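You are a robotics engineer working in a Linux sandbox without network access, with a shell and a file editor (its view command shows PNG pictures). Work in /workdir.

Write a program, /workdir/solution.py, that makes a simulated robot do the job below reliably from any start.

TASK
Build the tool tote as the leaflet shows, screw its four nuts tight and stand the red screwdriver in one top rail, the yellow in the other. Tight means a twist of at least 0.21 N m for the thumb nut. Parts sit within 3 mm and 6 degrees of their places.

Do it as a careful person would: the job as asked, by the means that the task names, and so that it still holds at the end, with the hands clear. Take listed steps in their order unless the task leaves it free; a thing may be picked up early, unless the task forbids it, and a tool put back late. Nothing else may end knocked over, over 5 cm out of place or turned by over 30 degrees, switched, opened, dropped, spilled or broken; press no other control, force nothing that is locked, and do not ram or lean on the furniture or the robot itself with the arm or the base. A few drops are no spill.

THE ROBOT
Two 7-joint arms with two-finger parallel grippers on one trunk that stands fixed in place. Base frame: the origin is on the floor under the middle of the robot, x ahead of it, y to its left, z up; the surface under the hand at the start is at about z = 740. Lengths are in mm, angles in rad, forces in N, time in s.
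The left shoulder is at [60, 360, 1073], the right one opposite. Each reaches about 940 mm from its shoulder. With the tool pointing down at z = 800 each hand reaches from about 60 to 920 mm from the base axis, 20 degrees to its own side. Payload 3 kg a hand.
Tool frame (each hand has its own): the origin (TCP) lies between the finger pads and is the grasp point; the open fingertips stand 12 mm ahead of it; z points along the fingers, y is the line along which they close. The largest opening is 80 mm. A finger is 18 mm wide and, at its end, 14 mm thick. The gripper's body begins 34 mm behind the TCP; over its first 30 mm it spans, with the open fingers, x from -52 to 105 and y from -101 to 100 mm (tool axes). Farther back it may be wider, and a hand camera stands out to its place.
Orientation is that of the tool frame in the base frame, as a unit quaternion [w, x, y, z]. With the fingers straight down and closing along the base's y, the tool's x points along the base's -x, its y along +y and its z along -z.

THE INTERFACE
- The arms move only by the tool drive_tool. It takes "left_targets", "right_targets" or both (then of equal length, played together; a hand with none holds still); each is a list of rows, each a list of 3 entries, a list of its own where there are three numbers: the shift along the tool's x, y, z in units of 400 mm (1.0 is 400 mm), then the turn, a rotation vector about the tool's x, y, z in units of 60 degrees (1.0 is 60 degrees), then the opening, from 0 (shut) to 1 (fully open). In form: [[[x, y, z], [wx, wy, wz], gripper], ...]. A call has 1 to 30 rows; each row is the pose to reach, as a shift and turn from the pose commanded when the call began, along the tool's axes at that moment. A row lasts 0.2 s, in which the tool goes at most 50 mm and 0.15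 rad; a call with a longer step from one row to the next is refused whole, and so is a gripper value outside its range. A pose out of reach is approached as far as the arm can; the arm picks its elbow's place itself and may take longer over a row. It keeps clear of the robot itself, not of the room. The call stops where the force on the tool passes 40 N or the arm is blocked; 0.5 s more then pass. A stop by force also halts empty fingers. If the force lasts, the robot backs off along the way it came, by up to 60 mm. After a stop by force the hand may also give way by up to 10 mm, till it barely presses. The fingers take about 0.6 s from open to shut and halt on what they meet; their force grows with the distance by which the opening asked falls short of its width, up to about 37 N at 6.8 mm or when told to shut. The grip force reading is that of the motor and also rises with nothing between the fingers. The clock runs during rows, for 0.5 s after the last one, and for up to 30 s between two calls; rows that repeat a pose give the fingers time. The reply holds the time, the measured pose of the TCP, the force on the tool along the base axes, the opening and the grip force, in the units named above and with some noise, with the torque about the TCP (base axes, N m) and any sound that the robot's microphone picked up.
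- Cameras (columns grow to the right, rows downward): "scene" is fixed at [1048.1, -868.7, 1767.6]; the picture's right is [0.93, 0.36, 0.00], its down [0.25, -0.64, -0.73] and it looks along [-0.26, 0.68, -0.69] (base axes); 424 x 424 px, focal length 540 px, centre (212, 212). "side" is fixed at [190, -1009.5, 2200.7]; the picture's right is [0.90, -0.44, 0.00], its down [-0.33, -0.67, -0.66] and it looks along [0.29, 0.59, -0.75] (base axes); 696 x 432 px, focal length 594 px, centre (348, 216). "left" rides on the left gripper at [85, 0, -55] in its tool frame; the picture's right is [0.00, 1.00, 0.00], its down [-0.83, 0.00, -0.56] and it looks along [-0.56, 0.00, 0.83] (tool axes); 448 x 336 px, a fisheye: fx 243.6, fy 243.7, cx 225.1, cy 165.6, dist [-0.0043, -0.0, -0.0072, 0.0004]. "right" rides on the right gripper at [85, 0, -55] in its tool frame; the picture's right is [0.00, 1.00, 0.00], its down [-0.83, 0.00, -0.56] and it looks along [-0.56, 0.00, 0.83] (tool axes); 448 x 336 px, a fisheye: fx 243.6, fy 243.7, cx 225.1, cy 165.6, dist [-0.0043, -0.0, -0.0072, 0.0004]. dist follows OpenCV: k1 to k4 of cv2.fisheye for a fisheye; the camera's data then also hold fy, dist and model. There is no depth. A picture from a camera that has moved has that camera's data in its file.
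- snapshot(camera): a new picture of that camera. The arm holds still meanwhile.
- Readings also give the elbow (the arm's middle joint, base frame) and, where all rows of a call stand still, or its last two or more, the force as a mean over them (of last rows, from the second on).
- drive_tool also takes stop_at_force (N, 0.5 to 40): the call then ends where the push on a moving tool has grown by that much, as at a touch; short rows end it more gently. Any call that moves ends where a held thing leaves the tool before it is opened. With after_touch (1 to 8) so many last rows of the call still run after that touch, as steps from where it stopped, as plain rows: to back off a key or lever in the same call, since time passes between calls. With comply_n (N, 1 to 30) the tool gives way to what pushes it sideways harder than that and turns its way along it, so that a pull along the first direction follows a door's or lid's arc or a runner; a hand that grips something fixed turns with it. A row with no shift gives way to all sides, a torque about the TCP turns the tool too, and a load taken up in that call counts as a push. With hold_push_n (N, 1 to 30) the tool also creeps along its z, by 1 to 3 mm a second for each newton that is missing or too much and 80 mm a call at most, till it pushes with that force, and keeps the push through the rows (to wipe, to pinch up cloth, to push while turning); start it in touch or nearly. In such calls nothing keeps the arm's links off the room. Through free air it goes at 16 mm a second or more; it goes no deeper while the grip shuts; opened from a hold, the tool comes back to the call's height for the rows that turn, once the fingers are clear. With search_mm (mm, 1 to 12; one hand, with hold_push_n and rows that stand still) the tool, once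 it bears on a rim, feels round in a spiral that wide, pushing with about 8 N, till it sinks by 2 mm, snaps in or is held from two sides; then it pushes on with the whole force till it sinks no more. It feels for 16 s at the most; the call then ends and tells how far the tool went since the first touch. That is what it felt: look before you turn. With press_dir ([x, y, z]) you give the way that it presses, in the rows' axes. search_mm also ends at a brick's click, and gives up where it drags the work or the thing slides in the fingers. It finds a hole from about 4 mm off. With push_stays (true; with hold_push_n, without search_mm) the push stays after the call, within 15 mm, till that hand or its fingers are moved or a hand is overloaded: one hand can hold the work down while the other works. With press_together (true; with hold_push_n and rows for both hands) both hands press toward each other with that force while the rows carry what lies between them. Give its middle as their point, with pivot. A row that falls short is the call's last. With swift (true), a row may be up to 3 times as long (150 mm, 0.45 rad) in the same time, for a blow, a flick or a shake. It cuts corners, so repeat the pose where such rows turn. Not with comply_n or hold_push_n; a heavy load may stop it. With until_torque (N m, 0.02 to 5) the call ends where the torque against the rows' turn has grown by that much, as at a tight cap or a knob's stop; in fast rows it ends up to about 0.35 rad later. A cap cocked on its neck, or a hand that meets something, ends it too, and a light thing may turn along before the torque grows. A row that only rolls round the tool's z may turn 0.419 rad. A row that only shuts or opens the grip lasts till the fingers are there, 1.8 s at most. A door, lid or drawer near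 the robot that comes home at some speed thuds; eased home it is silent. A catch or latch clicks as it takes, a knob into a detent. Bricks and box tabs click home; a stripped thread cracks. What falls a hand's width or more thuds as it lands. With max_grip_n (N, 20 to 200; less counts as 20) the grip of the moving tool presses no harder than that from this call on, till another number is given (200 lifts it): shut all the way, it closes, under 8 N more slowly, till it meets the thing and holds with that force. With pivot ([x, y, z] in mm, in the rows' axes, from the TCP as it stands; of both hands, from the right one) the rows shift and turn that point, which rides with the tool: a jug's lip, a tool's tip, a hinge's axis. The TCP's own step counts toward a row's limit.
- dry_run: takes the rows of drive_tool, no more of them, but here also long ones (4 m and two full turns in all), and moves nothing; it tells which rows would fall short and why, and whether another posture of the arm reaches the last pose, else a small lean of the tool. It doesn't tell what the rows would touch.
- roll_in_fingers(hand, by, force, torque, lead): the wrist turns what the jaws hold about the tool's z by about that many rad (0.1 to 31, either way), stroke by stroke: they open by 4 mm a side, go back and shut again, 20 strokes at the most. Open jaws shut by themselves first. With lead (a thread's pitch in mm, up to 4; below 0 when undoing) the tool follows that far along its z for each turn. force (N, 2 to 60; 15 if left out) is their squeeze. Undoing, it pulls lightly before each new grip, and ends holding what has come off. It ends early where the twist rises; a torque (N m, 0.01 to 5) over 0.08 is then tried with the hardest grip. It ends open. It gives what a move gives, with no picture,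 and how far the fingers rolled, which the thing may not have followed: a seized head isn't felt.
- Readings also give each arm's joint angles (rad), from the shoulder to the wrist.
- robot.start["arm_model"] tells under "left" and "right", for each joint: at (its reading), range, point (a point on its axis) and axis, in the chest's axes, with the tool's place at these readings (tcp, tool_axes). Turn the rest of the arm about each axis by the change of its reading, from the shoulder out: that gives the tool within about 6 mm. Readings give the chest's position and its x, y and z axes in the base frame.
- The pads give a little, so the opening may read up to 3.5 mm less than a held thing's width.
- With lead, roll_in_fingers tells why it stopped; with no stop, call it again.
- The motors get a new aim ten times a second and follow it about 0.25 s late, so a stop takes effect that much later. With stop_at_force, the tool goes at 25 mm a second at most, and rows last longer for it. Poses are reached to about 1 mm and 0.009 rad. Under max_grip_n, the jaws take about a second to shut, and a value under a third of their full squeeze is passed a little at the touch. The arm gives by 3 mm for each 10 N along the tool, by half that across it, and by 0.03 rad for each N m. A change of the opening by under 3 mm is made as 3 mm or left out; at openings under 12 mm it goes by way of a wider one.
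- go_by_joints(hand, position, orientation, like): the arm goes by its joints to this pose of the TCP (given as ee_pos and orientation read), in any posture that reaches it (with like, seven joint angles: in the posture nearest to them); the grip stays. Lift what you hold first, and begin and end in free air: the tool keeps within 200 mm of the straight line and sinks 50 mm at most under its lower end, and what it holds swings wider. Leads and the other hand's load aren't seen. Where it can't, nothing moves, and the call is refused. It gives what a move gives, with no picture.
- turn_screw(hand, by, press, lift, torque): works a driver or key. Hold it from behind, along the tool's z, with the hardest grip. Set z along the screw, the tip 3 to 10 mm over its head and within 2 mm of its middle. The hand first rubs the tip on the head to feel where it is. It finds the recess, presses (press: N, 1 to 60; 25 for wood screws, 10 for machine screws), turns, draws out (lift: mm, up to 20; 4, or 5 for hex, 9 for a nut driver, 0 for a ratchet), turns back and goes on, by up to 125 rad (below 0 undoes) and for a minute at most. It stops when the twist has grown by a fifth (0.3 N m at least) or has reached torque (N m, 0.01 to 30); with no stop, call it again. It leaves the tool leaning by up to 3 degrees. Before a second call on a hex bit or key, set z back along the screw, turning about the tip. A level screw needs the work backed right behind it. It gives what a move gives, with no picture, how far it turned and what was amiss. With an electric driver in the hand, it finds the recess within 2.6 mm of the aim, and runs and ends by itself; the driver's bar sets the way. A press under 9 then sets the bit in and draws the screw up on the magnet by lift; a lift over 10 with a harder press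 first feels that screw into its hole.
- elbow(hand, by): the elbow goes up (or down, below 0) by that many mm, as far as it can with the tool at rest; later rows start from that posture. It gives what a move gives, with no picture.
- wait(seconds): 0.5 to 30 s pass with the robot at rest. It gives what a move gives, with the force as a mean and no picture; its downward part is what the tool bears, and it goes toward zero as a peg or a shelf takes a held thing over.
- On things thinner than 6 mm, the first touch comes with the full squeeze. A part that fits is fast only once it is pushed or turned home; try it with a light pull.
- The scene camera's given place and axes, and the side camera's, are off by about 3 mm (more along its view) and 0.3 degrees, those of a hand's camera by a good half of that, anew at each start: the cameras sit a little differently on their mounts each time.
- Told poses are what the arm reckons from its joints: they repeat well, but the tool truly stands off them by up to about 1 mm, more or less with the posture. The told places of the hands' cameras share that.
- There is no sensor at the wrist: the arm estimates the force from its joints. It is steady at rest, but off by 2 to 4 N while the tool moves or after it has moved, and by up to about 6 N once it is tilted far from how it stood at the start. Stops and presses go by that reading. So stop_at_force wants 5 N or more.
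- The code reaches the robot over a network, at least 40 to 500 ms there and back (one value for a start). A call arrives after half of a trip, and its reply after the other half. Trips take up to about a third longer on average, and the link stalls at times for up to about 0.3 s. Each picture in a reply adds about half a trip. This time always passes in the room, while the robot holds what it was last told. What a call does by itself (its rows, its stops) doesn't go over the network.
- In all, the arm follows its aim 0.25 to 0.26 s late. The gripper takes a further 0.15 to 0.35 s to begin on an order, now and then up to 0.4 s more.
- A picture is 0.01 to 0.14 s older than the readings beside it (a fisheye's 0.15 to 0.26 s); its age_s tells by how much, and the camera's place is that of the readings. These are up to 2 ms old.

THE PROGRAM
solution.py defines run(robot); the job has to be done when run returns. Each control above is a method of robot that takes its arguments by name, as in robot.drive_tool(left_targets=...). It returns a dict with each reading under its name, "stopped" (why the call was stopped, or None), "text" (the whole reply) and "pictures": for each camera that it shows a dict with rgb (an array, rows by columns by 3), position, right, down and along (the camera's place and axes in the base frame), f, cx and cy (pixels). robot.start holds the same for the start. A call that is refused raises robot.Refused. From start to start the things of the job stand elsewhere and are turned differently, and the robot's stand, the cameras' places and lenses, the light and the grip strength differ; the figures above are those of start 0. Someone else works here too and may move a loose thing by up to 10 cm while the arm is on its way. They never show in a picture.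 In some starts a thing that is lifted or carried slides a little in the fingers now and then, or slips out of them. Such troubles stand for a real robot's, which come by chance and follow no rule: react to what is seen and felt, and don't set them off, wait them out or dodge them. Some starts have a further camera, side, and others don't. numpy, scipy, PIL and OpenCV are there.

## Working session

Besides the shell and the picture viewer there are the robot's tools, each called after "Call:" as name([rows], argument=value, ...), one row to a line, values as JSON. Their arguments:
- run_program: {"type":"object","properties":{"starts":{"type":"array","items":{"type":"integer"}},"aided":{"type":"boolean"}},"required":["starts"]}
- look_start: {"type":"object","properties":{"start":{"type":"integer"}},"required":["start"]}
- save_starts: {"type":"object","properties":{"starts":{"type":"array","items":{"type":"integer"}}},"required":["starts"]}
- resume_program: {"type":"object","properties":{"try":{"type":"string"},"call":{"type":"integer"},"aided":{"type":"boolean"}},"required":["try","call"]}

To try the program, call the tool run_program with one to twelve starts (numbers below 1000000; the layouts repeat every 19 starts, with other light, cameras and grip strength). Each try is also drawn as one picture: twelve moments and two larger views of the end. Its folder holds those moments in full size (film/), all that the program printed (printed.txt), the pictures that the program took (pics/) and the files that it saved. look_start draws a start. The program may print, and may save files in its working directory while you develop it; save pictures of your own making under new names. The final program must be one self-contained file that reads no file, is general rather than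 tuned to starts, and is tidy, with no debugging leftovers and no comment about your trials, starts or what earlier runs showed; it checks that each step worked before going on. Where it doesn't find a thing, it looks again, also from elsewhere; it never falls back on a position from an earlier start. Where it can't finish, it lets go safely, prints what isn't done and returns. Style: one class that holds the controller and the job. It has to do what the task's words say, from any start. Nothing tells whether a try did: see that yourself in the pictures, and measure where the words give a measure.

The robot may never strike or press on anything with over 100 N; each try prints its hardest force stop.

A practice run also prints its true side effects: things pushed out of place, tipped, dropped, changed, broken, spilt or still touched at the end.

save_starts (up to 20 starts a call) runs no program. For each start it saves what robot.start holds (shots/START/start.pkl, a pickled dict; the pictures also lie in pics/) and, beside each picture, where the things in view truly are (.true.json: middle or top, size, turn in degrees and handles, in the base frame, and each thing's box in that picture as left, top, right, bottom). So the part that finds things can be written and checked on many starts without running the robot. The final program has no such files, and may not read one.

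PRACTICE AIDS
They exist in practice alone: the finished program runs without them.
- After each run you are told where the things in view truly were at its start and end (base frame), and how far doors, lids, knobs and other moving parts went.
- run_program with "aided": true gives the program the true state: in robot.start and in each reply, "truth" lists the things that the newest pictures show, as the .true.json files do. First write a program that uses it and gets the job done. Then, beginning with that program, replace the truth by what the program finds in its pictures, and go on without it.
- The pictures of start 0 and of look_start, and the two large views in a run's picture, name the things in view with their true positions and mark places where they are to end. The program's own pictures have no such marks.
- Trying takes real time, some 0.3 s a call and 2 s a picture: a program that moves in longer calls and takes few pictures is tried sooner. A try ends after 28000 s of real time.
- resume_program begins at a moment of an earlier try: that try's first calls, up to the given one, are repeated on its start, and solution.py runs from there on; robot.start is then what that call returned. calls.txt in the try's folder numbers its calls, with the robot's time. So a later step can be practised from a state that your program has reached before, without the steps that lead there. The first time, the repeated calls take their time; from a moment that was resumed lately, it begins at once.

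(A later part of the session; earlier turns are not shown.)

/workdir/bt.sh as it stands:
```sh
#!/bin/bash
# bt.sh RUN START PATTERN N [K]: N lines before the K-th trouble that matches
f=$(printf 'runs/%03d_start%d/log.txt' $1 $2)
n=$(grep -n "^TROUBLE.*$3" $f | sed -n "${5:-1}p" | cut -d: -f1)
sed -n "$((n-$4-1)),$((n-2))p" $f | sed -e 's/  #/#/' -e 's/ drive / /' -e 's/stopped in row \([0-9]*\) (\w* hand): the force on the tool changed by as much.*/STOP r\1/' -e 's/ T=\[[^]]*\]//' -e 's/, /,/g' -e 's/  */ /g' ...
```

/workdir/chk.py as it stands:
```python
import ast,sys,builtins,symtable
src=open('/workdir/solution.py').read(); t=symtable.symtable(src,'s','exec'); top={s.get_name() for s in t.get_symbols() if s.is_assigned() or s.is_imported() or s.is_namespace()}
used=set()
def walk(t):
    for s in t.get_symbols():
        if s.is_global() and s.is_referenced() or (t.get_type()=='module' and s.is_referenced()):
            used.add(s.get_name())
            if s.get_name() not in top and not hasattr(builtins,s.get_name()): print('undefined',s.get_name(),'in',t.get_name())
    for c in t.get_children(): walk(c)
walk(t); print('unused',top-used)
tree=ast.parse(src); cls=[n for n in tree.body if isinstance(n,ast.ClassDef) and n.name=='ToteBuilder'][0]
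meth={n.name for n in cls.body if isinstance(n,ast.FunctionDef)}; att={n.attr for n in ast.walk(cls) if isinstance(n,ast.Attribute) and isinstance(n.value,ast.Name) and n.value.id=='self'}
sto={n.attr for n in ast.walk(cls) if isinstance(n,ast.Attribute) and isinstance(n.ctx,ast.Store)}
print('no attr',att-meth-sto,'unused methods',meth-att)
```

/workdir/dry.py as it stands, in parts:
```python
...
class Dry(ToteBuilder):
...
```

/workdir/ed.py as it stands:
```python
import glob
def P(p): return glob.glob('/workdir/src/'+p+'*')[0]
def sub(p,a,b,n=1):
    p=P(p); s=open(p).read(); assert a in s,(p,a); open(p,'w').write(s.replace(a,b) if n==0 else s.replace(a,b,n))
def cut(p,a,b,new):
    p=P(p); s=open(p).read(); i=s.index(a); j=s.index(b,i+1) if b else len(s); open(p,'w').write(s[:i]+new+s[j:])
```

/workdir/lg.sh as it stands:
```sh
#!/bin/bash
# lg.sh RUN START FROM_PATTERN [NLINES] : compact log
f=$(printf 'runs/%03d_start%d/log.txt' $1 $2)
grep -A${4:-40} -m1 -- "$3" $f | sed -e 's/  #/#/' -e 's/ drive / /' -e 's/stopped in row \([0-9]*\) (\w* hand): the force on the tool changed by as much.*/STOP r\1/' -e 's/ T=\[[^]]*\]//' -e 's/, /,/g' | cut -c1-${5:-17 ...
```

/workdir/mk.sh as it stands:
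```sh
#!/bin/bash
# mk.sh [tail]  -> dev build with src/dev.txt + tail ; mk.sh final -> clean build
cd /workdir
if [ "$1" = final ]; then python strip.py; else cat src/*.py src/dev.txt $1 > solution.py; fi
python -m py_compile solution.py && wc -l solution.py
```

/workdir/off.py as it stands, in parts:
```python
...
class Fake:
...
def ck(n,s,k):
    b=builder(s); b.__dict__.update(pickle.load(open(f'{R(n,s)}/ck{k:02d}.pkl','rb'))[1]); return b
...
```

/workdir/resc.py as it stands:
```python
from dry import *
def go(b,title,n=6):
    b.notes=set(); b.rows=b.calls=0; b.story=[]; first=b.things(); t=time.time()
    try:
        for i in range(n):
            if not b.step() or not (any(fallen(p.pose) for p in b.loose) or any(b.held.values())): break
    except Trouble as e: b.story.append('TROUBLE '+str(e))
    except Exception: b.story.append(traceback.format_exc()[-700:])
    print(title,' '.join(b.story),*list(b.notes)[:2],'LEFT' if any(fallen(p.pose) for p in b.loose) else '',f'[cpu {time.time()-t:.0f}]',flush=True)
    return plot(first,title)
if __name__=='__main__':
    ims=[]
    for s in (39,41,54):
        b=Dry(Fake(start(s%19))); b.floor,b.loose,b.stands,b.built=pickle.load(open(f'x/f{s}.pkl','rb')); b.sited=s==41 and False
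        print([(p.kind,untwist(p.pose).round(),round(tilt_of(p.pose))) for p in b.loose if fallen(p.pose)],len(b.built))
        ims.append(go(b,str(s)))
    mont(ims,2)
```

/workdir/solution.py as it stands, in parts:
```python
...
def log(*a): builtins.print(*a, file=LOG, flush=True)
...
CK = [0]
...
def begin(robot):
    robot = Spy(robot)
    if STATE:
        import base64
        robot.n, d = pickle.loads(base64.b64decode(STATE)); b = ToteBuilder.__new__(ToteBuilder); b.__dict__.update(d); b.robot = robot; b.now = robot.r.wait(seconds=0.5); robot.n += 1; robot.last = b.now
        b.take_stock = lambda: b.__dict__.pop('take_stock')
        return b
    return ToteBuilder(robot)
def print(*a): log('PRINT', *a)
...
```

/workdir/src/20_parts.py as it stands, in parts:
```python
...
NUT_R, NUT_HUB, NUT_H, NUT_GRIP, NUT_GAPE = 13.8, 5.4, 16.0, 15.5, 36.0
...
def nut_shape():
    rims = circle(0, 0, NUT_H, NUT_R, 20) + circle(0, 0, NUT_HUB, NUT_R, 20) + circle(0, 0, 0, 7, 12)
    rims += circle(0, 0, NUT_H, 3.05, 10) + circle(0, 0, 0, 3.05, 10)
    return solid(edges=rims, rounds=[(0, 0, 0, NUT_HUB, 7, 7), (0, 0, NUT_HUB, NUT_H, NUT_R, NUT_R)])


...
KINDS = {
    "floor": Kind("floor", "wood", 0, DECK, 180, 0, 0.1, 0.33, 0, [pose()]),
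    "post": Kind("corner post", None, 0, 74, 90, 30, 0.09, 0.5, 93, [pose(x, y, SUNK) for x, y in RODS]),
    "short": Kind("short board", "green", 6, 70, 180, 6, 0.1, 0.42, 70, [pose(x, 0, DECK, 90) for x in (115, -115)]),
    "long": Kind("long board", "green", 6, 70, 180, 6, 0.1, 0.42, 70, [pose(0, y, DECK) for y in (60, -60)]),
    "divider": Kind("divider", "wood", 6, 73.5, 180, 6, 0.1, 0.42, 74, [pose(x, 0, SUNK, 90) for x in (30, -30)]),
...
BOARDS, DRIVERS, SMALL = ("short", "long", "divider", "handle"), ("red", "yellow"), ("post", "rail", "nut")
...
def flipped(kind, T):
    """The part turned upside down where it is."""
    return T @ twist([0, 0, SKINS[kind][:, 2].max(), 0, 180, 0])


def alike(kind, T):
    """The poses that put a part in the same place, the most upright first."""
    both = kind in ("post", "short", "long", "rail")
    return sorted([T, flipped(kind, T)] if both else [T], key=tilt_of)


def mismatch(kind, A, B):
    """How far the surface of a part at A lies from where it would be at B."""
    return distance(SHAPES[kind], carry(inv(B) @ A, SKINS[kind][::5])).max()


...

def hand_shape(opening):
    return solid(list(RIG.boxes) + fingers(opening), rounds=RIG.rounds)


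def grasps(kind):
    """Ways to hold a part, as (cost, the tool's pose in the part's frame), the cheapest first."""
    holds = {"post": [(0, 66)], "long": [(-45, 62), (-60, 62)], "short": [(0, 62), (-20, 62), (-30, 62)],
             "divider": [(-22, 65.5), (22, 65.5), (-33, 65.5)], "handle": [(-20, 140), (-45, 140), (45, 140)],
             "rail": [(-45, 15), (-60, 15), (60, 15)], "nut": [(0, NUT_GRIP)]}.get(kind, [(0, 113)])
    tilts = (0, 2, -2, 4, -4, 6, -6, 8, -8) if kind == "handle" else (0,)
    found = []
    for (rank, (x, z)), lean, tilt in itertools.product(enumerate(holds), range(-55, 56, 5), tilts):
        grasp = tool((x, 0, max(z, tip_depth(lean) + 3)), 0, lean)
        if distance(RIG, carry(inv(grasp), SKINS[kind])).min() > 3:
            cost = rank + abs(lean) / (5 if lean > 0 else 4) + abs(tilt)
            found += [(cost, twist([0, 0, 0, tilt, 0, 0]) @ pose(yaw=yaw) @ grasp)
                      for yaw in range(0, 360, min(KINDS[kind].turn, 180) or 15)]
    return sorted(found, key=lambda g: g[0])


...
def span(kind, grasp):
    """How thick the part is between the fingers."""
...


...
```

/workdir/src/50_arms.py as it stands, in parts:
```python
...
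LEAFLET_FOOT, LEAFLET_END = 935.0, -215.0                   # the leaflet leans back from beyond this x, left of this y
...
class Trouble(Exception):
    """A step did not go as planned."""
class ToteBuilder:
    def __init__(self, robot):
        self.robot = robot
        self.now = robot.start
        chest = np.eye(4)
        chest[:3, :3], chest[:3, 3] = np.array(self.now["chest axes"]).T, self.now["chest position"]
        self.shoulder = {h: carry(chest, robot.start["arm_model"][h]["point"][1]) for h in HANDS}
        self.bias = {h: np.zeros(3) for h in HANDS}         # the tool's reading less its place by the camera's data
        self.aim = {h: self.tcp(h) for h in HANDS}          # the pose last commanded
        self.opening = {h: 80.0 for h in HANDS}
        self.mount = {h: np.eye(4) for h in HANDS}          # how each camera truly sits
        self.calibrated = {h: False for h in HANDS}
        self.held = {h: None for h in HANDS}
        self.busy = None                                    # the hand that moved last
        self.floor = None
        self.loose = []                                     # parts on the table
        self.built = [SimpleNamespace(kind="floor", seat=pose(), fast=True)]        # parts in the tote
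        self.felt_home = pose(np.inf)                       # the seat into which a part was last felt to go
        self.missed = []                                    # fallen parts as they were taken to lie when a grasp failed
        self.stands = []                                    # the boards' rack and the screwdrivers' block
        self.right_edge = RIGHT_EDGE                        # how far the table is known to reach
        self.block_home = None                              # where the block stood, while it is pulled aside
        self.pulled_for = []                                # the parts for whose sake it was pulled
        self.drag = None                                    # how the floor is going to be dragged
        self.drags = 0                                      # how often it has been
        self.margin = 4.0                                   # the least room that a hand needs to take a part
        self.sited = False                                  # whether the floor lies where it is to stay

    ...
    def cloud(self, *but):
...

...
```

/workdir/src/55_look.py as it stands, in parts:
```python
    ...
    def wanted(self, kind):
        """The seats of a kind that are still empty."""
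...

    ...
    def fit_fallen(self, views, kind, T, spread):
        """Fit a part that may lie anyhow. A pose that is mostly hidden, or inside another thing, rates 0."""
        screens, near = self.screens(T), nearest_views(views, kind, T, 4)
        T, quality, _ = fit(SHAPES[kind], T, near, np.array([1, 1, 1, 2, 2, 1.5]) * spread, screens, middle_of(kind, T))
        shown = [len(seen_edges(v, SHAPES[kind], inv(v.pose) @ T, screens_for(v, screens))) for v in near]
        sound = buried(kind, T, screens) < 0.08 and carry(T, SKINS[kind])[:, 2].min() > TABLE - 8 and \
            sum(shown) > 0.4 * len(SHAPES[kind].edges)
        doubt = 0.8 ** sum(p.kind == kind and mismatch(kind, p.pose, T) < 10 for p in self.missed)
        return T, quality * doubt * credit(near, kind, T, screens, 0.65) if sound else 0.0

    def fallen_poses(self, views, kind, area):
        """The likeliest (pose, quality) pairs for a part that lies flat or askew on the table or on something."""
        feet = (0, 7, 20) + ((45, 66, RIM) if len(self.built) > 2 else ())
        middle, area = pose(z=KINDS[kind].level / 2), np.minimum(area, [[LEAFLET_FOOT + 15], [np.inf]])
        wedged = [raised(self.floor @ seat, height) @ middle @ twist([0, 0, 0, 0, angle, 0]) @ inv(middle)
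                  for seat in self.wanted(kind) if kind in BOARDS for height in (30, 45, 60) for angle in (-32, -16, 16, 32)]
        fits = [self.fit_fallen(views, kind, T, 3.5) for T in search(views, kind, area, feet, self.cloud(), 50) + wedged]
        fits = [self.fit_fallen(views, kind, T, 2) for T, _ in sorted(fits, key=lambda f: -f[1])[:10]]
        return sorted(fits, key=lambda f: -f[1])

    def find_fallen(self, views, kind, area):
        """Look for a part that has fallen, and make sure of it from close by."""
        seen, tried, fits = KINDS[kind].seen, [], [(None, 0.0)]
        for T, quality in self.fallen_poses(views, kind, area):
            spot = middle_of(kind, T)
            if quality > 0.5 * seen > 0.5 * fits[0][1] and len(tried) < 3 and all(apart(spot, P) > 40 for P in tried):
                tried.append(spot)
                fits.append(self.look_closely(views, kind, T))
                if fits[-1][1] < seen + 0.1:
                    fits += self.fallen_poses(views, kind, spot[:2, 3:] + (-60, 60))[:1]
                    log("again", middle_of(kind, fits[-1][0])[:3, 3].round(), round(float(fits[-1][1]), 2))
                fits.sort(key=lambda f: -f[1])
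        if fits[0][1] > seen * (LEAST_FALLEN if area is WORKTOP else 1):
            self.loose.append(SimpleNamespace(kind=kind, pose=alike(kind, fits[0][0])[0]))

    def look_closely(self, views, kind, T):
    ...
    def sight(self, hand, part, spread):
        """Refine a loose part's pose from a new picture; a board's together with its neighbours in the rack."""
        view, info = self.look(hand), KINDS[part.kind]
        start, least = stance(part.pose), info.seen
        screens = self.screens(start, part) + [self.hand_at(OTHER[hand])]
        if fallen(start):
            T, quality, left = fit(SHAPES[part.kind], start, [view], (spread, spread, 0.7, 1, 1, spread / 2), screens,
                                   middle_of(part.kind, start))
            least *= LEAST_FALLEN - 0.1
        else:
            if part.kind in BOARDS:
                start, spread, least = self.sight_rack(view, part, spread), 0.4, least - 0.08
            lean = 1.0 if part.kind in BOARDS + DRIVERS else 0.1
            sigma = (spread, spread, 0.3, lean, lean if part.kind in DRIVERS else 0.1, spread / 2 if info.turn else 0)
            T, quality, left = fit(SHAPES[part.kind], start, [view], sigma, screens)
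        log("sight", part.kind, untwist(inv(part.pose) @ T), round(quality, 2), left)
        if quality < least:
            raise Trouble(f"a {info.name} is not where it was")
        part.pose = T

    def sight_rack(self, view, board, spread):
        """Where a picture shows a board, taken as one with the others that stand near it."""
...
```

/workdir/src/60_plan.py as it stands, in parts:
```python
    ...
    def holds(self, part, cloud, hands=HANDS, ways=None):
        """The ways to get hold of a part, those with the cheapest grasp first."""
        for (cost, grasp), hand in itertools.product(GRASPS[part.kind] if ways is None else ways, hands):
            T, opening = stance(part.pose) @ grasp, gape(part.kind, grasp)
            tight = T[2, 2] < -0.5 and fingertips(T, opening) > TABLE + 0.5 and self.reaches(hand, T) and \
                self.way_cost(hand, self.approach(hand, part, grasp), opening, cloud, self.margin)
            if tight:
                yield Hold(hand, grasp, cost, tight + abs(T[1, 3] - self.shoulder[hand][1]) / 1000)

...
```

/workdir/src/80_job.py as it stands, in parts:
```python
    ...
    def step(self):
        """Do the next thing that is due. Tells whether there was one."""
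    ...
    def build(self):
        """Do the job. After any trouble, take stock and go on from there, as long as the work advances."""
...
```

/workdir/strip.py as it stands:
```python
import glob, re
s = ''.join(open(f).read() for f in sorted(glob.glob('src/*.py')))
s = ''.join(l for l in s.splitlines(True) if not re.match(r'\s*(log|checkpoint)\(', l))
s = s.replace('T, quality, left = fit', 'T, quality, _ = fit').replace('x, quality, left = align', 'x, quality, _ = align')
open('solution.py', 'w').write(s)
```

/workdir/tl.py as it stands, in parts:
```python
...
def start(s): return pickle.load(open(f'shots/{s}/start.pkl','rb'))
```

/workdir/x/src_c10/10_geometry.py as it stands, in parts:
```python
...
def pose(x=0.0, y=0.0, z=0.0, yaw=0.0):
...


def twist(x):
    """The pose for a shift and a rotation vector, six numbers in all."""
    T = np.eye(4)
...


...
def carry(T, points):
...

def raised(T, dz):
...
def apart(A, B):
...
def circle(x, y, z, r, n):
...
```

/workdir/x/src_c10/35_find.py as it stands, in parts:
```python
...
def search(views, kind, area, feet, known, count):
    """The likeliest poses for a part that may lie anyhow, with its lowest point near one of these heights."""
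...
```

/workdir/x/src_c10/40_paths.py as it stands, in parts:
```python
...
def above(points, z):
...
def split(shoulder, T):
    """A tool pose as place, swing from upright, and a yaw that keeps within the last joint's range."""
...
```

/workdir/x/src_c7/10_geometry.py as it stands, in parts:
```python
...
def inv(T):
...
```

View /workdir/v/a.png

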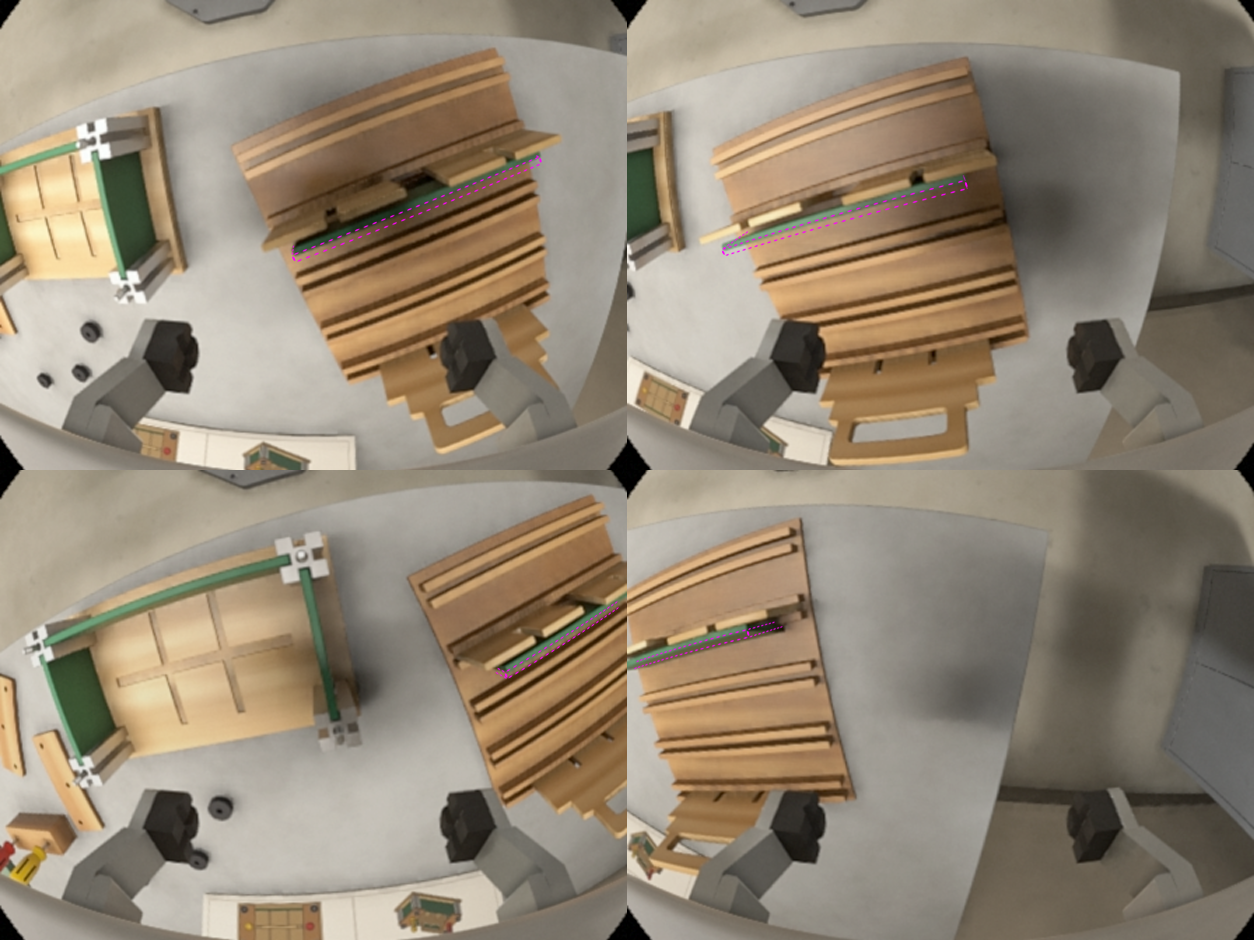

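```bash
cd /workdir && cp -r src x/src_c11 && cat > t.py <<'EOF'
from ed import *
sub('20','''rims = circle(0, 0, NUT_H, NUT_R, 20) + circle(0, 0, NUT_HUB, NUT_R, 20) + circle(0, 0, 0, 7, 12)''','''rims = circle(0, 0, NUT_H, NUT_R, 20) + circle(0, 0, NUT_HUB, NUT_R, 20) + circle(0, 0, 0, 8.3, 14)''')
sub('20','rounds=[(0, 0, 0, NUT_HUB, 7, 7),','rounds=[(0, 0, 0, NUT_HUB, 8.3, 8.3),')
sub('20','''    tilts = (0, 2, -2, 4, -4, 6, -6, 8, -8) if kind == "handle" else (0,)
    found = []
    for (rank, (x, z)), lean, tilt in itertools.product(enumerate(holds), range(-55, 56, 5), tilts):
''','''    ways = list(itertools.product(enumerate(holds), range(-55, 56, 5)))
    if kind in ("long", "short"):                           # anywhere along the top, for one that stands against others
        ways += itertools.product([(5, (x, 62)) for x in range(0, -43, -6)], (0, 5, -5, 10, 15))
    tilts = (0, 2, -2, 4, -4, 6, -6, 8, -8) if kind == "handle" else (0,)
    found = []
    for ((rank, (x, z)), lean), tilt in itertools.product(ways, tilts):
''')
sub('20','''def hand_shape(opening):''','''def pinched(T, opening, thick, points):
    """Whether the fingers at T would meet any of the points on their way from this opening to a part so thick."""
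    x, y, z = carry(inv(T), points).T
    return ((np.abs(x) < 10) & (np.abs(y) > thick / 2) & (np.abs(y) < opening / 2) & (z > -20) & (z < 10)).any()


def hand_shape(opening):''')
sub('60','''            if tight:
                yield Hold''','''            if tight and not pinched(T, opening, span(part.kind, grasp), above(cloud, T[2, 3] - 45)):
                yield Hold''')
sub('50','''        self.missed = []                                    # fallen parts as they were taken to lie when a grasp failed
''','''        self.strays = []                                    # parts that were found away from where they belong
        self.missed = []                                    # parts as they were taken to lie when that proved wrong
''')
sub('55','''        doubt = 0.8 ** sum(p.kind == kind and mismatch(kind, p.pose, T) < 10 for p in self.missed)''',
'''        doubt = 0.8 ** sum(p.kind == kind and mismatch(kind, p.pose, T) < (4 if kind == "nut" else 10) for p in self.missed)''')
sub('55','''        middle, area = pose(z=KINDS[kind].level / 2), np.minimum(area, [[LEAFLET_FOOT + 15], [np.inf]])
        wedged = [raised(self.floor @ seat, height) @ middle @ twist([0, 0, 0, 0, angle, 0]) @ inv(middle)
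                  for seat in self.wanted(kind) if kind in BOARDS for height in (30, 45, 60) for angle in (-32, -16, 16, 32)]
        fits = [self.fit_fallen(views, kind, T, 3.5) for T in search(views, kind, area, feet, self.cloud(), 50) + wedged]
''','''        middle = pose(z=KINDS[kind].level / 2)
        area = np.clip(area, [[0], [self.right_edge if kind in BOARDS else -np.inf]], [[LEAFLET_FOOT + 15], [np.inf]])
        starts = [raised(self.floor @ seat, height) @ middle @ twist([0, 0, 0, 0, angle, 0]) @ inv(middle)
                  for seat in self.wanted(kind) if kind in BOARDS for height in (30, 45, 60) for angle in (-32, -16, 16, 32)]
        starts += [p.pose for p in self.strays if p.kind == kind] + search(views, kind, area, feet, self.cloud(), 50)
        fits = [self.fit_fallen(views, kind, T, 3.5) for T in starts]
''')
sub('55','''            self.loose.append(SimpleNamespace(kind=kind, pose=alike(kind, fits[0][0])[0]))
''','''            self.strays.append(SimpleNamespace(kind=kind, pose=alike(kind, fits[0][0])[0]))
            self.loose.append(self.strays[-1])
''')
sub('55','''        if quality < least:
            raise Trouble(f"a {info.name} is not where it was")
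''','''        if quality < least:
            self.loose = [p for p in self.loose if p is not part or p.kind != "nut"]
            self.missed += [part] * (part.kind == "nut")    # it may lie the other way up
            raise Trouble(f"a {info.name} is not where it was")
''')
EOF
python t.py; ./mk.sh x/full.txt; python chk.py; ./bt.sh 25 101 "does not go" 75 | grep -v "^tote\|pic\|^held" | cut -c1-120
```

```text
2516 solution.py
unused {'run', 'side_grasps', 'grasps'}
no attr set() unused methods {'__init__', 'build'}
miss 0.29 -0.3
#445 t=839.6 r [7,7] p=[669.8,70.4,861.5] F=[0.5,-0.5,-1.0] w=51.1 g=40.9 STOP r5
height rail 0 19
#446 t=841.1 r [4] p=[669.9,70.5,867.2] F=[0.8,0.6,-2.5] w=51.1 g=40.9 
miss 0.42 0.2
#448 t=843.5 r [7,7] p=[670.0,70.3,861.4] F=[1.8,0.9,-0.8] w=51.1 g=40.5 STOP r5
height rail 1 19
#449 t=845.0 r [4] p=[669.8,70.5,866.9] F=[0.9,0.0,-0.6] w=51.1 g=40.7 
miss 0.32 0.2
#451 t=847.4 r [7,7] p=[670.1,70.7,861.3] F=[0.2,-1.3,0.5] w=51.1 g=40.5 STOP r5
height rail 2 19
#452 t=848.9 r [4] p=[669.5,70.2,867.1] F=[0.3,-0.2,-0.6] w=51.1 g=40.8 
miss 0.87 0.2
#454 t=850.6 r [2] p=[668.5,69.7,866.9] F=[0.9,0.3,-0.7] w=51.1 g=41.2 
#455 t=851.8 r [2] p=[668.0,70.6,867.8] F=[0.5,0.7,-1.4] w=51.1 g=41.0 
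#456 t=853.0 r [2] p=[668.1,70.5,866.4] F=[1.0,0.4,-0.8] w=51.1 g=40.9 
#457 t=854.1 r [2] p=[669.5,70.4,867.0] F=[1.7,-0.1,-2.4] w=51.1 g=40.6 
#458 t=855.9 r [7,7] p=[667.9,70.9,860.9] F=[-1.5,0.8,-1.1] w=51.1 g=40.4 STOP r5
height rail 3 19
#459 t=857.5 r [4] p=[668.7,70.6,866.4] F=[0.9,0.8,-0.6] w=51.1 g=40.7 
miss 0.93 -0.4
#461 t=859.1 r [2] p=[668.2,71.5,866.2] F=[-0.2,0.1,-1.1] w=51.1 g=40.5 
#462 t=860.4 r [2] p=[668.6,71.1,866.0] F=[1.0,-0.4,-1.8] w=51.1 g=41.0 
#463 t=861.5 r [2] p=[668.7,72.0,866.6] F=[0.1,1.3,-0.5] w=51.1 g=40.7 
#464 t=862.6 r [2] p=[669.3,71.5,866.6] F=[-1.0,1.2,-0.2] w=51.1 g=40.8 
#465 t=864.4 r [7,7] p=[669.6,71.5,861.5] F=[2.8,1.2,1.0] w=51.1 g=41.0 STOP r5
height rail 4 19
#466 t=866.0 r [4] p=[670.0,70.9,866.5] F=[0.3,1.3,-0.6] w=51.1 g=41.0 
miss 1.39 -0.0
#468 t=867.6 r [2] p=[669.5,69.4,866.3] F=[1.5,1.8,-0.3] w=51.1 g=40.8 
#469 t=868.8 r [2] p=[669.1,69.9,866.6] F=[0.3,0.6,0.2] w=51.1 g=40.8 
#470 t=869.9 r [2] p=[669.0,70.0,866.6] F=[1.4,0.8,-0.8] w=51.1 g=40.7 
#471 t=871.7 r [7,7] p=[669.6,70.2,861.6] F=[1.7,0.3,-1.2] w=51.1 g=40.7 STOP r5
height rail 5 19
#472 t=873.2 r [4] p=[669.0,69.9,866.0] F=[1.6,0.6,-2.6] w=51.1 g=40.4 
miss 1.21 -0.6
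#474 t=874.9 r [2] p=[669.3,71.1,866.3] F=[0.1,1.1,-2.6] w=51.1 g=41.0 
#475 t=876.1 r [2] p=[669.3,71.0,866.4] F=[0.2,1.0,-2.6] w=51.1 g=40.9 
#476 t=877.7 r [7,7] p=[669.5,71.3,861.6] F=[1.7,0.6,-0.6] w=51.1 g=40.8 STOP r5
height rail 6 19
#477 t=879.2 r [4] p=[669.2,71.1,866.5] F=[1.5,0.0,-2.4] w=51.1 g=41.1 
miss 1.55 -0.2
#479 t=881.0 r [2] p=[669.8,70.1,866.4] F=[1.3,1.3,-0.8] w=51.1 g=40.7 
#480 t=882.2 r [2] p=[669.0,70.2,866.8] F=[1.2,0.7,0.3] w=51.1 g=40.7 
miss 0.26 0.3
#482 t=884.6 r [7,7] p=[669.3,70.4,861.5] F=[1.1,-0.3,0.3] w=51.1 g=40.8 STOP r6
height rail 7 19
#483 t=886.2 r [4] p=[669.1,70.2,866.3] F=[1.9,1.4,-2.3] w=51.1 g=40.6 
```

```bash
cd /workdir && ./lg.sh 25 101 "== ck17" 32 150 | grep -v "pic"; echo ...; ./lg.sh 25 101 "does not go into" 125 140 | grep -E "^(==|held|miss|height|seated|tote right|slope|sight|#.*STOP)" | tail -32
```

```text
== ck17 call 423 t=795.5 built 11 cpu 60
#424 t=801.1 l [18] p=[431.6,482.1,1050.0] F=[1.0,0.2,1.1] w=20.7 g=0.1 
#425 t=805.9 r [20] p=[610.8,36.9,945.7] F=[-0.4,1.4,-0.2] w=80.0 g=0.1 
#426 t=808.5 r [9] p=[664.3,69.2,872.5] F=[1.1,0.0,-0.6] w=80.0 g=0.1 
#427 t=810.3 elbow r [300] p=[664.7,70.2,872.6] F=[0.2,1.4,-0.5] w=80.0 g=0.0  right hand out of reach,approached as far as the arm can: row 1
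elbow 113.92664762741711 33.214914314685274
tote right [ 1.29 -1.68 -1.04  0.11  0.26 -0.07] 0.76 [0.06 0.09 0.08 0.05 0.04 0.03]
#429 t=815.6 r [20] p=[759.1,-357.8,866.5] F=[1.3,1.0,-0.2] w=74.1 g=0.0 
#430 t=816.6 r [1] p=[759.0,-357.6,866.7] F=[1.3,0.9,-0.1] w=74.1 g=0.0 
sight rail [ 0.23 -0.08 -0.13  0.    0.01 -0.07] 0.91 [0.15 0.09 0.23 0.1  0.09 0.11]
#432 t=818.7 r [5] p=[759.6,-358.0,801.8] F=[0.8,1.3,-0.6] w=74.1 g=0.2 
sight rail [-0.2  -0.02 -0.12 -0.   -0.01  0.09] 0.84 [0.19 0.07 0.18 0.1  0.08 0.09]
#434 t=820.1 r [1] p=[760.0,-358.8,781.9] F=[2.4,-0.3,-0.5] w=74.1 g=0.0 
#435 t=823.3 r [12,np.int64(8)] p=[759.4,-358.6,754.1] F=[1.2,0.5,0.0] w=74.1 g=0.1 
#436 t=825.3 r [2] p=[759.4,-358.6,754.0] F=[1.6,-0.1,-0.1] w=51.1 g=40.2 
#437 t=826.7 r [3] p=[759.1,-358.7,775.8] F=[1.2,1.0,-0.9] w=51.1 g=40.5 
#438 t=831.7 r [20] p=[668.0,71.1,915.2] F=[1.6,1.1,-1.5] w=51.1 g=40.5 
#439 t=833.1 r [3] p=[667.1,70.3,890.6] F=[1.3,0.6,-2.0] w=51.1 g=40.8 
tote right [ 0.52  0.26  0.43 -0.   -0.24  0.04] 0.82 [0.1  0.09 0.09 0.06 0.06 0.04]
held rail 0 [-1.8  -0.23  1.   -0.02  3.29 -0.15] 0.82 [0.25 0.09 0.23 0.28 0.2  0.12]
miss 1.68 21.4
#441 t=835.0 r [3] p=[669.1,69.8,865.3] F=[1.2,1.1,-0.9] w=51.1 g=41.5 
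#442 t=836.1 r [2] p=[669.6,70.5,866.7] F=[0.1,0.7,-2.2] w=51.1 g=40.7 
#443 t=837.3 r [2] p=[669.7,70.7,866.7] F=[2.1,1.1,-1.6] w=51.1 g=40.5 
tote right [ 0.25  0.58  0.48  0.21 -0.09  0.08] 0.81 [0.12 0.1  0.09 0.07 0.07 0.05]
held rail 0 [-0.07 -0.02  0.07  0.01 -0.05 -0.08] 0.85 [0.21 0.09 0.2  0.27 0.18 0.12]
miss 0.29 -0.3
#445 t=839.6 r [7,7] p=[669.8,70.4,861.5] F=[0.5,-0.5,-1.0] w=51.1 g=40.9 STOP r5
...
== ck18 call 502 t=917.1 built 11 cpu 64
held rail 0 [ 0.65  0.03 -0.01  0.07 -0.21 -0.07] 0.78 [0.23 0.09 0.18 0.26 0.15 0.11]
#508 t=931.2 r [7,6] p=[697.0,-423.0,754.7] F=[0.1,1.4,-0.7] w=51.1 g=40.7 STOP r6
sight rail [-0.32 -0.15  0.03  0.    0.02 -0.02] 0.87 [0.2  0.07 0.17 0.1  0.08 0.08]
== ck19 call 511 t=934.5 built 11 cpu 64
tote right [ 2.84 -1.8   0.22 -0.07 -0.13  0.11] 0.71 [0.06 0.09 0.08 0.05 0.04 0.03]
sight rail [ 0.03  0.39 -0.25 -0.   -0.02  0.05] 0.9 [0.15 0.09 0.22 0.1  0.09 0.11]
sight rail [-0.34 -0.25  0.03 -0.    0.04 -0.02] 0.94 [0.17 0.07 0.17 0.1  0.08 0.08]
tote right [-0.34  0.16  0.21 -0.1  -0.01  0.01] 0.76 [0.11 0.08 0.09 0.06 0.06 0.04]
held rail 0 [-1.19 -0.2   0.52  0.09 -0.53 -0.38] 0.81 [0.24 0.1  0.22 0.27 0.19 0.14]
miss 1.3 25.0
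tote right [-0.11 -0.33 -0.01 -0.16  0.06 -0.02] 0.73 [0.12 0.09 0.08 0.06 0.07 0.05]
held rail 0 [-0.01 -0.01  0.01  0.05 -0.02 -0.01] 0.84 [0.21 0.09 0.2  0.26 0.18 0.12]
miss 1.46 1.0
held rail 0 [-0.05 -0.04  0.1  -0.02 -0.06 -0.01] 0.83 [0.22 0.09 0.22 0.27 0.18 0.12]
slope 0.5
#535 t=974.0 r [7,7] p=[568.0,-132.4,842.5] F=[2.5,-0.3,-0.8] w=51.1 g=40.8 STOP r7
height rail 0 -0.9
tote right [-0.16 -0.01  0.27 -0.12 -0.02  0.01] 0.77 [0.1  0.09 0.09 0.06 0.06 0.05]
seated rail [ 0.22 -0.35 -0.8   0.08  0.12 -0.27] 0.91
== ck20 call 538 t=977.1 built 12 cpu 65
tote right [-0.4   0.15 -0.45 -0.2   0.26 -0.37] 0.76 [0.07 0.1  0.08 0.05 0.04 0.03]
sight rail [-0.16 -0.12 -0.23  0.01  0.03 -0.  ] 0.87 [0.17 0.1  0.23 0.1  0.09 0.11]
sight rail [ 0.18  0.16 -0.01 -0.    0.   -0.04] 0.87 [0.17 0.06 0.17 0.1  0.08 0.08]
```

```bash
cd /workdir && sed -i "s/b.__dict__.update(d); b.robot = robot;/b.__dict__.update({'strays': []}, **d); b.robot = robot;/" x/full.txt && cat dry.py | head -90
```

```text
# kinematic dry run of the planning on the offline worlds
from off import *
import off, traceback
off.log=lambda *a:None
class Dry(ToteBuilder):
    def tcp(s,h): return s.aim[h] if hasattr(s,'aim') else ToteBuilder.tcp(s,h)
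    def drive(s,h,path,**o):
        for T in path:
            st,tu,*_=posture(s.shoulder[h],T)
            if st<0 or abs(tu)>161: s.notes.add(f'REACH {h} {st:.0f} {tu:.0f} {s.story[-1:]} {traceback.extract_stack()[-3].name} {traceback.extract_stack()[-4].name}')
        s.busy=h; s.rows+=len(path); s.calls+=1; s.aim[h]=path[-1]; return False
    def raise_elbow(s,h): pass
    def over(s,h,g): return 0
    def tighten(s,h,nut,first,swing): s.story.append(f'[{swing:.0f}]'); s.let_go(h); nut.fast=True; nut.seat[2,3]=RAIL_TOP
    def find_in_seat(s,v,kind,seat,hands=()): s.built.append(SimpleNamespace(kind=kind,seat=seat,fast=True)); return True
    def width(s,h): return s.w
    def take_hold(s,h,p,g): s.w=span(p.kind,g); ToteBuilder.take_hold(s,h,p,g)
    def look(s,h): return SimpleNamespace(by=h,hand=0,tool=0)
    def sight(s,*a): return True
    sight_held=sight
    def tote_in(s,*a): return s.floor
    def side_views(s,*a): return []
    def hand_at(s,h): return 0
    def settle(s,h,T,*a): s.aim[h]=T
    def hand_over(s,h,pl): s.story.append('HANDOVER'); ToteBuilder.hand_over(s,h,pl)
    def lookout(s,h):
        T=ToteBuilder.lookout(s,h); s.story.append('NOLOOK' if T is None else '<%.0f>'%np.degrees(np.arcsin(abs(T[:2,1]@s.aim[OTHER[h]][:2,1])))); return T
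    def pick(s,m):
        lean=np.degrees(np.arccos(-m.grasp[2,2])); s.story.append(f"{m.part.kind[:2]}{m.hand[0].upper()}{'>' if getattr(m,'place',pose())[2,3]<741 else ''}"+(f'/{lean:.0f}' if lean>1 else '')+(f'${m.cost:.0f}' if getattr(m,'cost',0)>4 else ''))
        ToteBuilder.pick(s,m)
    def slide(s,p,g):
        a=p.pose.copy(); m=s.slide0(p,g); s.story.append(f"slide-{p.kind[:2]}{s.busy[0].upper() if m else 0}{apart(a,p.pose):.0f}"); return m
    def slide0(s,p,g):
        try: return ToteBuilder.slide(s,p,g)
        except Trouble:
            T=levelled(p.kind,p.pose); p.pose=raised(T,TABLE-carry(T,SKINS[p.kind])[:,2].min()); return True
    def unused(s,p,*a):
        m=ToteBuilder.plan_slide(s,p,*a); s.story.append(f"slide-{p.kind[:2]}"+(f"{m.hand[0].upper()}{apart(m.place,p.pose):.0f}/{np.degrees(np.arccos(-m.grasp[2,2])):.0f}" if m else 'X')); return m
    def pull_block(s,m,k): s.story.append(f'PULL{m.shift[:2,3]@s.block_load()[0].pose[:2,0]:.0f}'); return ToteBuilder.pull_block(s,m,k)
    def look_at_tote(s,h):
        ToteBuilder.look_at_tote(s,h); s.story.append(f'DRAG({s.floor[0,3]:.0f},{s.floor[1,3]:.0f},{yaw_of(s.floor):.0f}|{s.site_cost(s.floor):.0f})'); s.mid=s.things()
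off.fit=lambda sh,T,*a,**k:(T,1,0)
def dry(n,w=None):
    b=Dry(Fake(start(n%19))); b.floor,b.loose,b.stands=w or pickle.load(open(f'x/w{n}.pkl','rb')); b.right_edge=min(b.right_edge,b.cloud()[:,1].min()); b.notes=set(); b.rows=b.calls=0; b.story=[]; b.mid=first=b.things(); t=time.time()
    try:
        for i in range(50):
            if not b.step() or time.time()-t>70: break
    except Trouble as e: b.story.append('TROUBLE '+str(e)); b.mid=b.things()
    except Exception: b.story.append(traceback.format_exc()[-600:])
    import re; st=re.sub(r'shL <\d+> shL <\d+> loL <\d+> loL <\d+> diL <\d+> diL <\d+> haL <\d+>','..',' '.join(b.story))
    print(n,st,*list(b.notes)[:2],f'[{b.rows*.2+b.calls:.0f}s cpu {time.time()-t:.0f}]',flush=True)
    return plot(b.mid,str(n),extra=[i for i in first if i[0] in('floor','post','nut','rail')])
if __name__=='__main__':
    for n in map(int,sys.argv[1:]): cv2.imwrite(f'v/d{n}.png',dry(n))
```

```bash
cd /workdir && cat rs3.py resc2.py x/drop.txt x/quick.txt
```

```text
# dry: parts standing in their seats, and boards leaning on the rack's ribs
import os; os.environ['OMP_NUM_THREADS']=os.environ['OPENBLAS_NUM_THREADS']='1'
from resc import *
import copy
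def world(n,until):
    b=Dry(Fake(start(n))); b.floor,b.loose,b.stands=pickle.load(open(f'x/w{n}.pkl','rb')); b.right_edge=min(b.right_edge,b.cloud()[:,1].min()); b.notes=set(); b.rows=b.calls=0; b.story=[]
    while True:
        if b.due() in until and (b.sited or b.due()=='post'): yield b
        if b.due()=='nut': return
        b.step()
def clone(b):
    c=copy.copy(b); c.__dict__.update(copy.deepcopy({k:v for k,v in b.__dict__.items() if k not in('robot','now')})); return c
def rest(kind,T,others):
    z=TABLE+120
    for dz in (8,2,.5):
        while True:
            P=raised(T,z-dz-carry(T,SKINS[kind])[:,2].min()); pts=carry(P,FINE[kind])
            if pts[:,2].min()<TABLE or any((distance(s,carry(inv(Q),pts))==0).any() for s,Q in others): break
            z-=dz
    return raised(T,z-carry(T,SKINS[kind])[:,2].min())
FINE={k:skin(SHAPES[k],4) for k in BOARDS}
def settle(kind,T,others,rng):
    mid=SKINS[kind].mean(0); best=rest(kind,T,others)
    for i in range(70):
        c=pose(*carry(best,mid)); s=12*(1-i/75)
        P=rest(kind,pose(*rng.normal(size=2)*s/5)@c@twist([0,0,0,*rng.normal(size=2)*s,rng.normal()*s/4])@inv(c)@best,others)
        if carry(P,mid)[2]<carry(best,mid)[2]: best=P
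    return best
if __name__=='__main__':
  n=int(sys.argv[2]); rng=np.random.default_rng(n); ims=[]
  if sys.argv[1]=='seat':
    for b in world(n,('post','divider','handle','short','long','rail')):
        c=clone(b); k=c.due(); p=[p for p in c.loose if p.kind==k][0]; p.pose=raised(c.floor@c.wanted(k)[0],2); c.story=[]
        try:
            for i in range(3):
                c.step()
                if not any(q is p for q in c.loose): break
        except Trouble as e: c.story.append(str(e))
        print(k,c.story,end=' | ',flush=True)
  else:
    for b in world(n,BOARDS):
        for rep in range(2):
            c=clone(b); k=c.due(); m=min(filter(None,map(c.plan_seat,[p for p in c.loose if p.kind==k])),default=None,key=lambda m:m.cost+apart(m.part.pose,SITE)/200)
            if not m: continue
            p=m.part; s=rng.uniform()**1.5*.8; at=p.pose[:2,3]*(1-s)+c.floor[:2,3]*s+rng.normal(size=2)*20
            T=pose(*at,TABLE,yaw_of(p.pose)+s*rng.normal()*40)@twist([0,0,0,rng.choice([-1,1])*rng.uniform(60,90),0,0])
            p.pose=alike(k,settle(k,T,[(SHAPES[q],P) for q,P in c.things(p) if apart(P,T)<330],rng))[0]
            ims.append(go(c,f'{n} {k} lean{np.degrees(np.arcsin(abs(p.pose[2,1]))):.0f} z{carry(p.pose,SKINS[k])[:,2].min()-TABLE:.0f}',5))
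            pickle.dump(None,open('/dev/null','wb'))
    mont(ims,3,f'v/rb{n}.png')
from resc import *
KS=dict(post=1,short=5,long=7,divider=9,handle=10,rail=2,nut=14,red=18)
def case(seed,kind):
    rng=np.random.default_rng(seed); n=int(rng.integers(19)); b=Dry(Fake(start(n))); b.floor,b.loose,b.stands=pickle.load(open(f'x/w{n}.pkl','rb'))
    b.notes=set(); b.rows=b.calls=0; b.story=[]
    k=KS[kind] if kind!='nut' or seed%2 else 2
    while len(b.built)-1<k or (k>4 and not b.sited): b.step()
    p=([q for q in b.loose if q.kind==kind] or [q for q in b.loose if q.kind in DRIVERS])[0]; tree=cKDTree(b.cloud(p)[:,:2]); R_=[(T,) for T in attitudes(kind) if fallen(T) and np.abs(T[2,:3]).max()>.999 and carry(T,SKINS[kind])[:,2].max()<53]
    for i in range(3000):
        s=rng.uniform(); c=p.pose[:2,3]*s+b.floor[:2,3]*(1-s)+rng.normal(size=2)*(30+i/20)
        T=pose(*c,TABLE,rng.uniform(0,360))@R_[rng.integers(len(R_))][0]; q=carry(T,SKINS[kind])[:,:2]
        if tree.query(q)[0].min()>3 and q[:,0].min()>520 and q[:,0].max()<900 and (np.abs(carry(inv(b.floor),np.c_[q,q[:,0]*0])[:,:2])>(137,82)).any(1).all(): break
    p.pose=alike(kind,T)[0]
    return go(b,f'{kind}{seed} L{n} t{tilt_of(p.pose):.0f}',8)
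if __name__=='__main__':
    ims=[case(s,k) for k in sys.argv[3:] for s in range(int(sys.argv[1]),int(sys.argv[2]))]
    mont(ims,3,f'v/r_{sys.argv[3]}.png')
import sys
RNG = np.random.default_rng()
_drive = ToteBuilder.drive
def _drop_drive(self, hand, path, openings=None, **o):
    part = self.held[hand]
    if part and not o and sys._getframe(1).f_code.co_name == 'travel' and sys._getframe(2).f_code.co_name in ('bring_over', 'set_down') \
            and not getattr(self, 'spare', 0) and RNG.uniform() < DROP.get(part.kind, 0):
        k = int(min(len(path), 1 + len(path) * RNG.uniform() ** 1.5))
        self.held[hand] = None; self.spare = 1; w = self.width(hand)
        _drive(self, hand, path[:k + 1], [0.0] * max(0, k - 1) + [min(80, w + 9)] * 2)
        _drive(self, hand, [self.aim[hand]] * 3)
        raise Trouble(f"a {KINDS[part.kind].name} was dropped at row {k} of {len(path)}")
    return _drive(self, hand, path, openings, **o)
ToteBuilder.drive = _drop_drive
def _build(self):
    troubles, idle, lost = 0, 0, True
    while self.due() != UNTIL:
        before = sum(p.fast for p in self.built)
        try:
            if lost: self.take_stock()
            lost = False
            checkpoint(self)
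            if not self.step(): break
        except (Trouble, ValueError, self.robot.Refused) as trouble:
            log("TROUBLE", trouble, ">".join(f.name for f in traceback.extract_tb(trouble.__traceback__)))
            troubles, lost = troubles + 1 + 2 * any(w in str(trouble) for w in ("not all parts", "can't be", "wrong way")), True
        if sum(p.fast for p in self.built) > before: troubles = idle = self.spare = 0
        idle += 1
        if troubles > 3 or idle > 25:
            kind = self.due(); log("TROUBLE GIVING UP", kind)
            if kind == 'post' or any(self.held.values()) or not self.sited: break
            self.built.append(SimpleNamespace(kind=kind, seat=self.wanted(kind)[-1], fast=True)); troubles = idle = self.spare = 0
    self.leave(); print("The run ends at", self.due())
ToteBuilder.build = _build
_full = ToteBuilder.tighten
def _tighten(self, hand, nut, first, swing):
    if not any(p.kind == 'nut' and p.fast for p in self.built): return _full(self, hand, nut, first, swing)
    self.sight_nut(hand, nut); self.let_go(hand); nut.fast = True
ToteBuilder.tighten = _tighten
```

```bash
cd /workdir && cat resc.py | head -30; cat > dck.py <<'EOF'
# dck.py RUN START CK [N] [flip] : dry steps from a checkpoint
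from dry import *
def dck(n,s,k,N=3,prep=None):
    c=ck(n,s,k); b=Dry(Fake(start(s%19))); b.__dict__.update(c.__dict__); b.notes=set(); b.rows=b.calls=0; b.story=[]; t=time.time(); b.w=6
    if prep: prep(b)
    try:
        for i in range(N): b.step()
    except Trouble as e: b.story.append('TROUBLE '+str(e))
    print(n,s,k,b.story,list(b.notes)[:2],'%.0f'%(time.time()-t)); return b
if __name__=='__main__':
    dck(25,102,9,4); dck(25,102,13,2); dck(25,102,10,3)
    def fl(b):
        p=[p for p in b.loose if p.kind=='nut'][0]; p.pose=flipped('nut',p.pose)
    dck(25,111,28,4,fl)
EOF
python dck.py
```

```text
from dry import *
def go(b,title,n=6):
    b.notes=set(); b.rows=b.calls=0; b.story=[]; first=b.things(); t=time.time()
    try:
        for i in range(n):
            if not b.step() or not (any(fallen(p.pose) for p in b.loose) or any(b.held.values())): break
    except Trouble as e: b.story.append('TROUBLE '+str(e))
    except Exception: b.story.append(traceback.format_exc()[-700:])
    print(title,' '.join(b.story),*list(b.notes)[:2],'LEFT' if any(fallen(p.pose) for p in b.loose) else '',f'[cpu {time.time()-t:.0f}]',flush=True)
    return plot(first,title)
if __name__=='__main__':
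    ims=[]
    for s in (39,41,54):
        b=Dry(Fake(start(s%19))); b.floor,b.loose,b.stands,b.built=pickle.load(open(f'x/f{s}.pkl','rb')); b.sited=s==41 and False
        print([(p.kind,untwist(p.pose).round(),round(tilt_of(p.pose))) for p in b.loose if fallen(p.pose)],len(b.built))
        ims.append(go(b,str(s)))
    mont(ims,2)
25 102 9 ['loL>', '<27>', 'loL', '<18>'] [] 1
25 102 13 ['loL$8', '<33>', 'diL', '<3>'] [] 0
25 102 10 ['loL$8', '<27>', 'loL', '<18>'] [] 1
25 111 28 ['nuR>/150', 'HANDOVER', 'nuR', '[75]'] [] 35
```

```bash
cd /workdir && cat > rsm.py <<'EOF'
# rsm.py RUN:START:CK:STEPS:STOCK ... : one resume build for several moments (chosen by the robot's time)
import sys,pickle,base64,subprocess,re
S={}
for a in sys.argv[1:]:
    n,s,k,steps,stock=map(int,a.split(':')); d=open(f'runs/{n:03d}_start{s}/ck{k:02d}.pkl','rb').read()
    t=float(re.search(rf'== ck{k} call \d+ t=([\d.]+)',open(f'runs/{n:03d}_start{s}/log.txt').read()).group(1))
    S[t]=(base64.b64encode(d),steps,stock); print(f'{n:03d}_start{s}','call',pickle.loads(d)[0],t)
t=open('x/full.txt').read()+open('x/quick.txt').read()+'''
STATES = %r
_begin, _ck = begin, checkpoint
class Enough(Exception): pass
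def checkpoint(b):
    _ck(b)
    if CK[0] > STEPS: raise Enough
def begin(robot):
    global STATE, STEPS
    STATE, STEPS, stock = STATES[min(STATES, key=lambda t: abs(t - robot.start['time_s']))]
    b = _begin(robot)
    if stock:
        del b.take_stock
        if stock == 2: b.loose = [p for p in b.loose if p.kind != 'nut' or apart(p.pose, pose(736, -198)) > 10]
    return b
def run(robot):
    try: begin(robot).build()
    except Enough: pass
    except Exception: log('CRASH', traceback.format_exc()[-900:])
'''%S
open('x/tmp.txt','w').write(t); subprocess.run(['./mk.sh','x/tmp.txt'])
EOF
python rsm.py 25:111:22:4:2 25:102:9:5:0; python chk.py
```

```text
2540 solution.py
025_start111 call 572 981.3
025_start102 call 277 494.9
undefined STEPS in checkpoint
unused {'run', 'side_grasps', 'grasps'}
no attr set() unused methods {'build', '__init__'}
```

Call:
resume_program(try="025_start111", call=572, aided=true)

```text
start 111: the program ran to its end; ended at 1533 s after 238 calls; force stops 0; side effects: tote nut on the floor; picture: runs/026_start111/film.png
truly, at the start (base frame, mm): tote floor middle [705.0, 59.0, 793.0], turned 14.0 degrees; slotted corner post middle [593.0, -344.0, 777.0], turned -168.0 degrees; slotted corner post middle [577.0, -216.0, 777.0], turned -6.0 degrees; slotted corner post middle [679.0, -443.0, 777.0], turned 164.0 degrees; slotted corner post middle [618.0, -137.0, 777.0], turned 64.0 degrees; long side board middle [710.0, 360.0, 781.0], turned -94.0 degrees; short end board middle [580.0, 298.0, 781.0], turned -94.0 degrees; notched divider middle [643.0, 292.0, 783.0], turned -94.0 degrees; long side board middle [773.0, 356.0, 781.0], turned -94.0 degrees; short end board middle [589.0, 438.0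, 781.0], turned -94.0 degrees; notched divider middle [652.0, 436.0, 783.0], turned -94.0 degrees; handle board middle [836.0, 352.0, 820.0], turned -94.0 degrees; top rail middle [749.0, -115.0, 745.0], turned 89.0 degrees; short screwdriver middle [929.0, -311.0, 812.0], turned -90.0 degrees; top rail middle [715.0, -250.0, 745.0], turned 145.0 degrees; short screwdriver middle [929.0, -223.0, 812.0], turned -90.0 degrees
truly, at the end (base frame, mm): tote floor middle [637.0, -11.0, 793.0], turned 85.0 degrees; slotted corner post middle [586.0, 109.0, 791.0], turned 175.0 degrees; slotted corner post middle [569.0, -120.0, 791.0], turned 85.0 degrees; slotted corner post middle [707.0, 99.0, 791.0], turned 176.0 degrees; slotted corner post middle [688.0, -130.0, 791.0], turned 86.0 degrees; long side board middle [697.0, -16.0, 793.0], turned -95.0 degrees; short end board middle [628.0, -125.0, 793.0], turned -5.0 degrees; notched divider middle [640.0, 19.0, 791.0], turned -4.0 degrees; long side board middle [578.0, -6.0, 793.0], turned 85.0 degrees; short end board middle [646.0, 104.0, 793.0], turned -5.0 degrees; notched divider middle [635.0, -41.0, 791.0], turned 176.0 degrees; handle board middle [638.0, -11.0, 828.0], turned -95.0 degrees; top rail middle [629.0, -114.0, 833.0], turned -94.0 degrees; short screwdriver middle [929.0, -311.0, 812.0], turned -90.0 degrees; top rail middle [645.0, 93.0, 833.0], turned 85.0 degrees; short screwdriver middle [929.0, -223.0, 812.0], turned -90.0 degrees
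```

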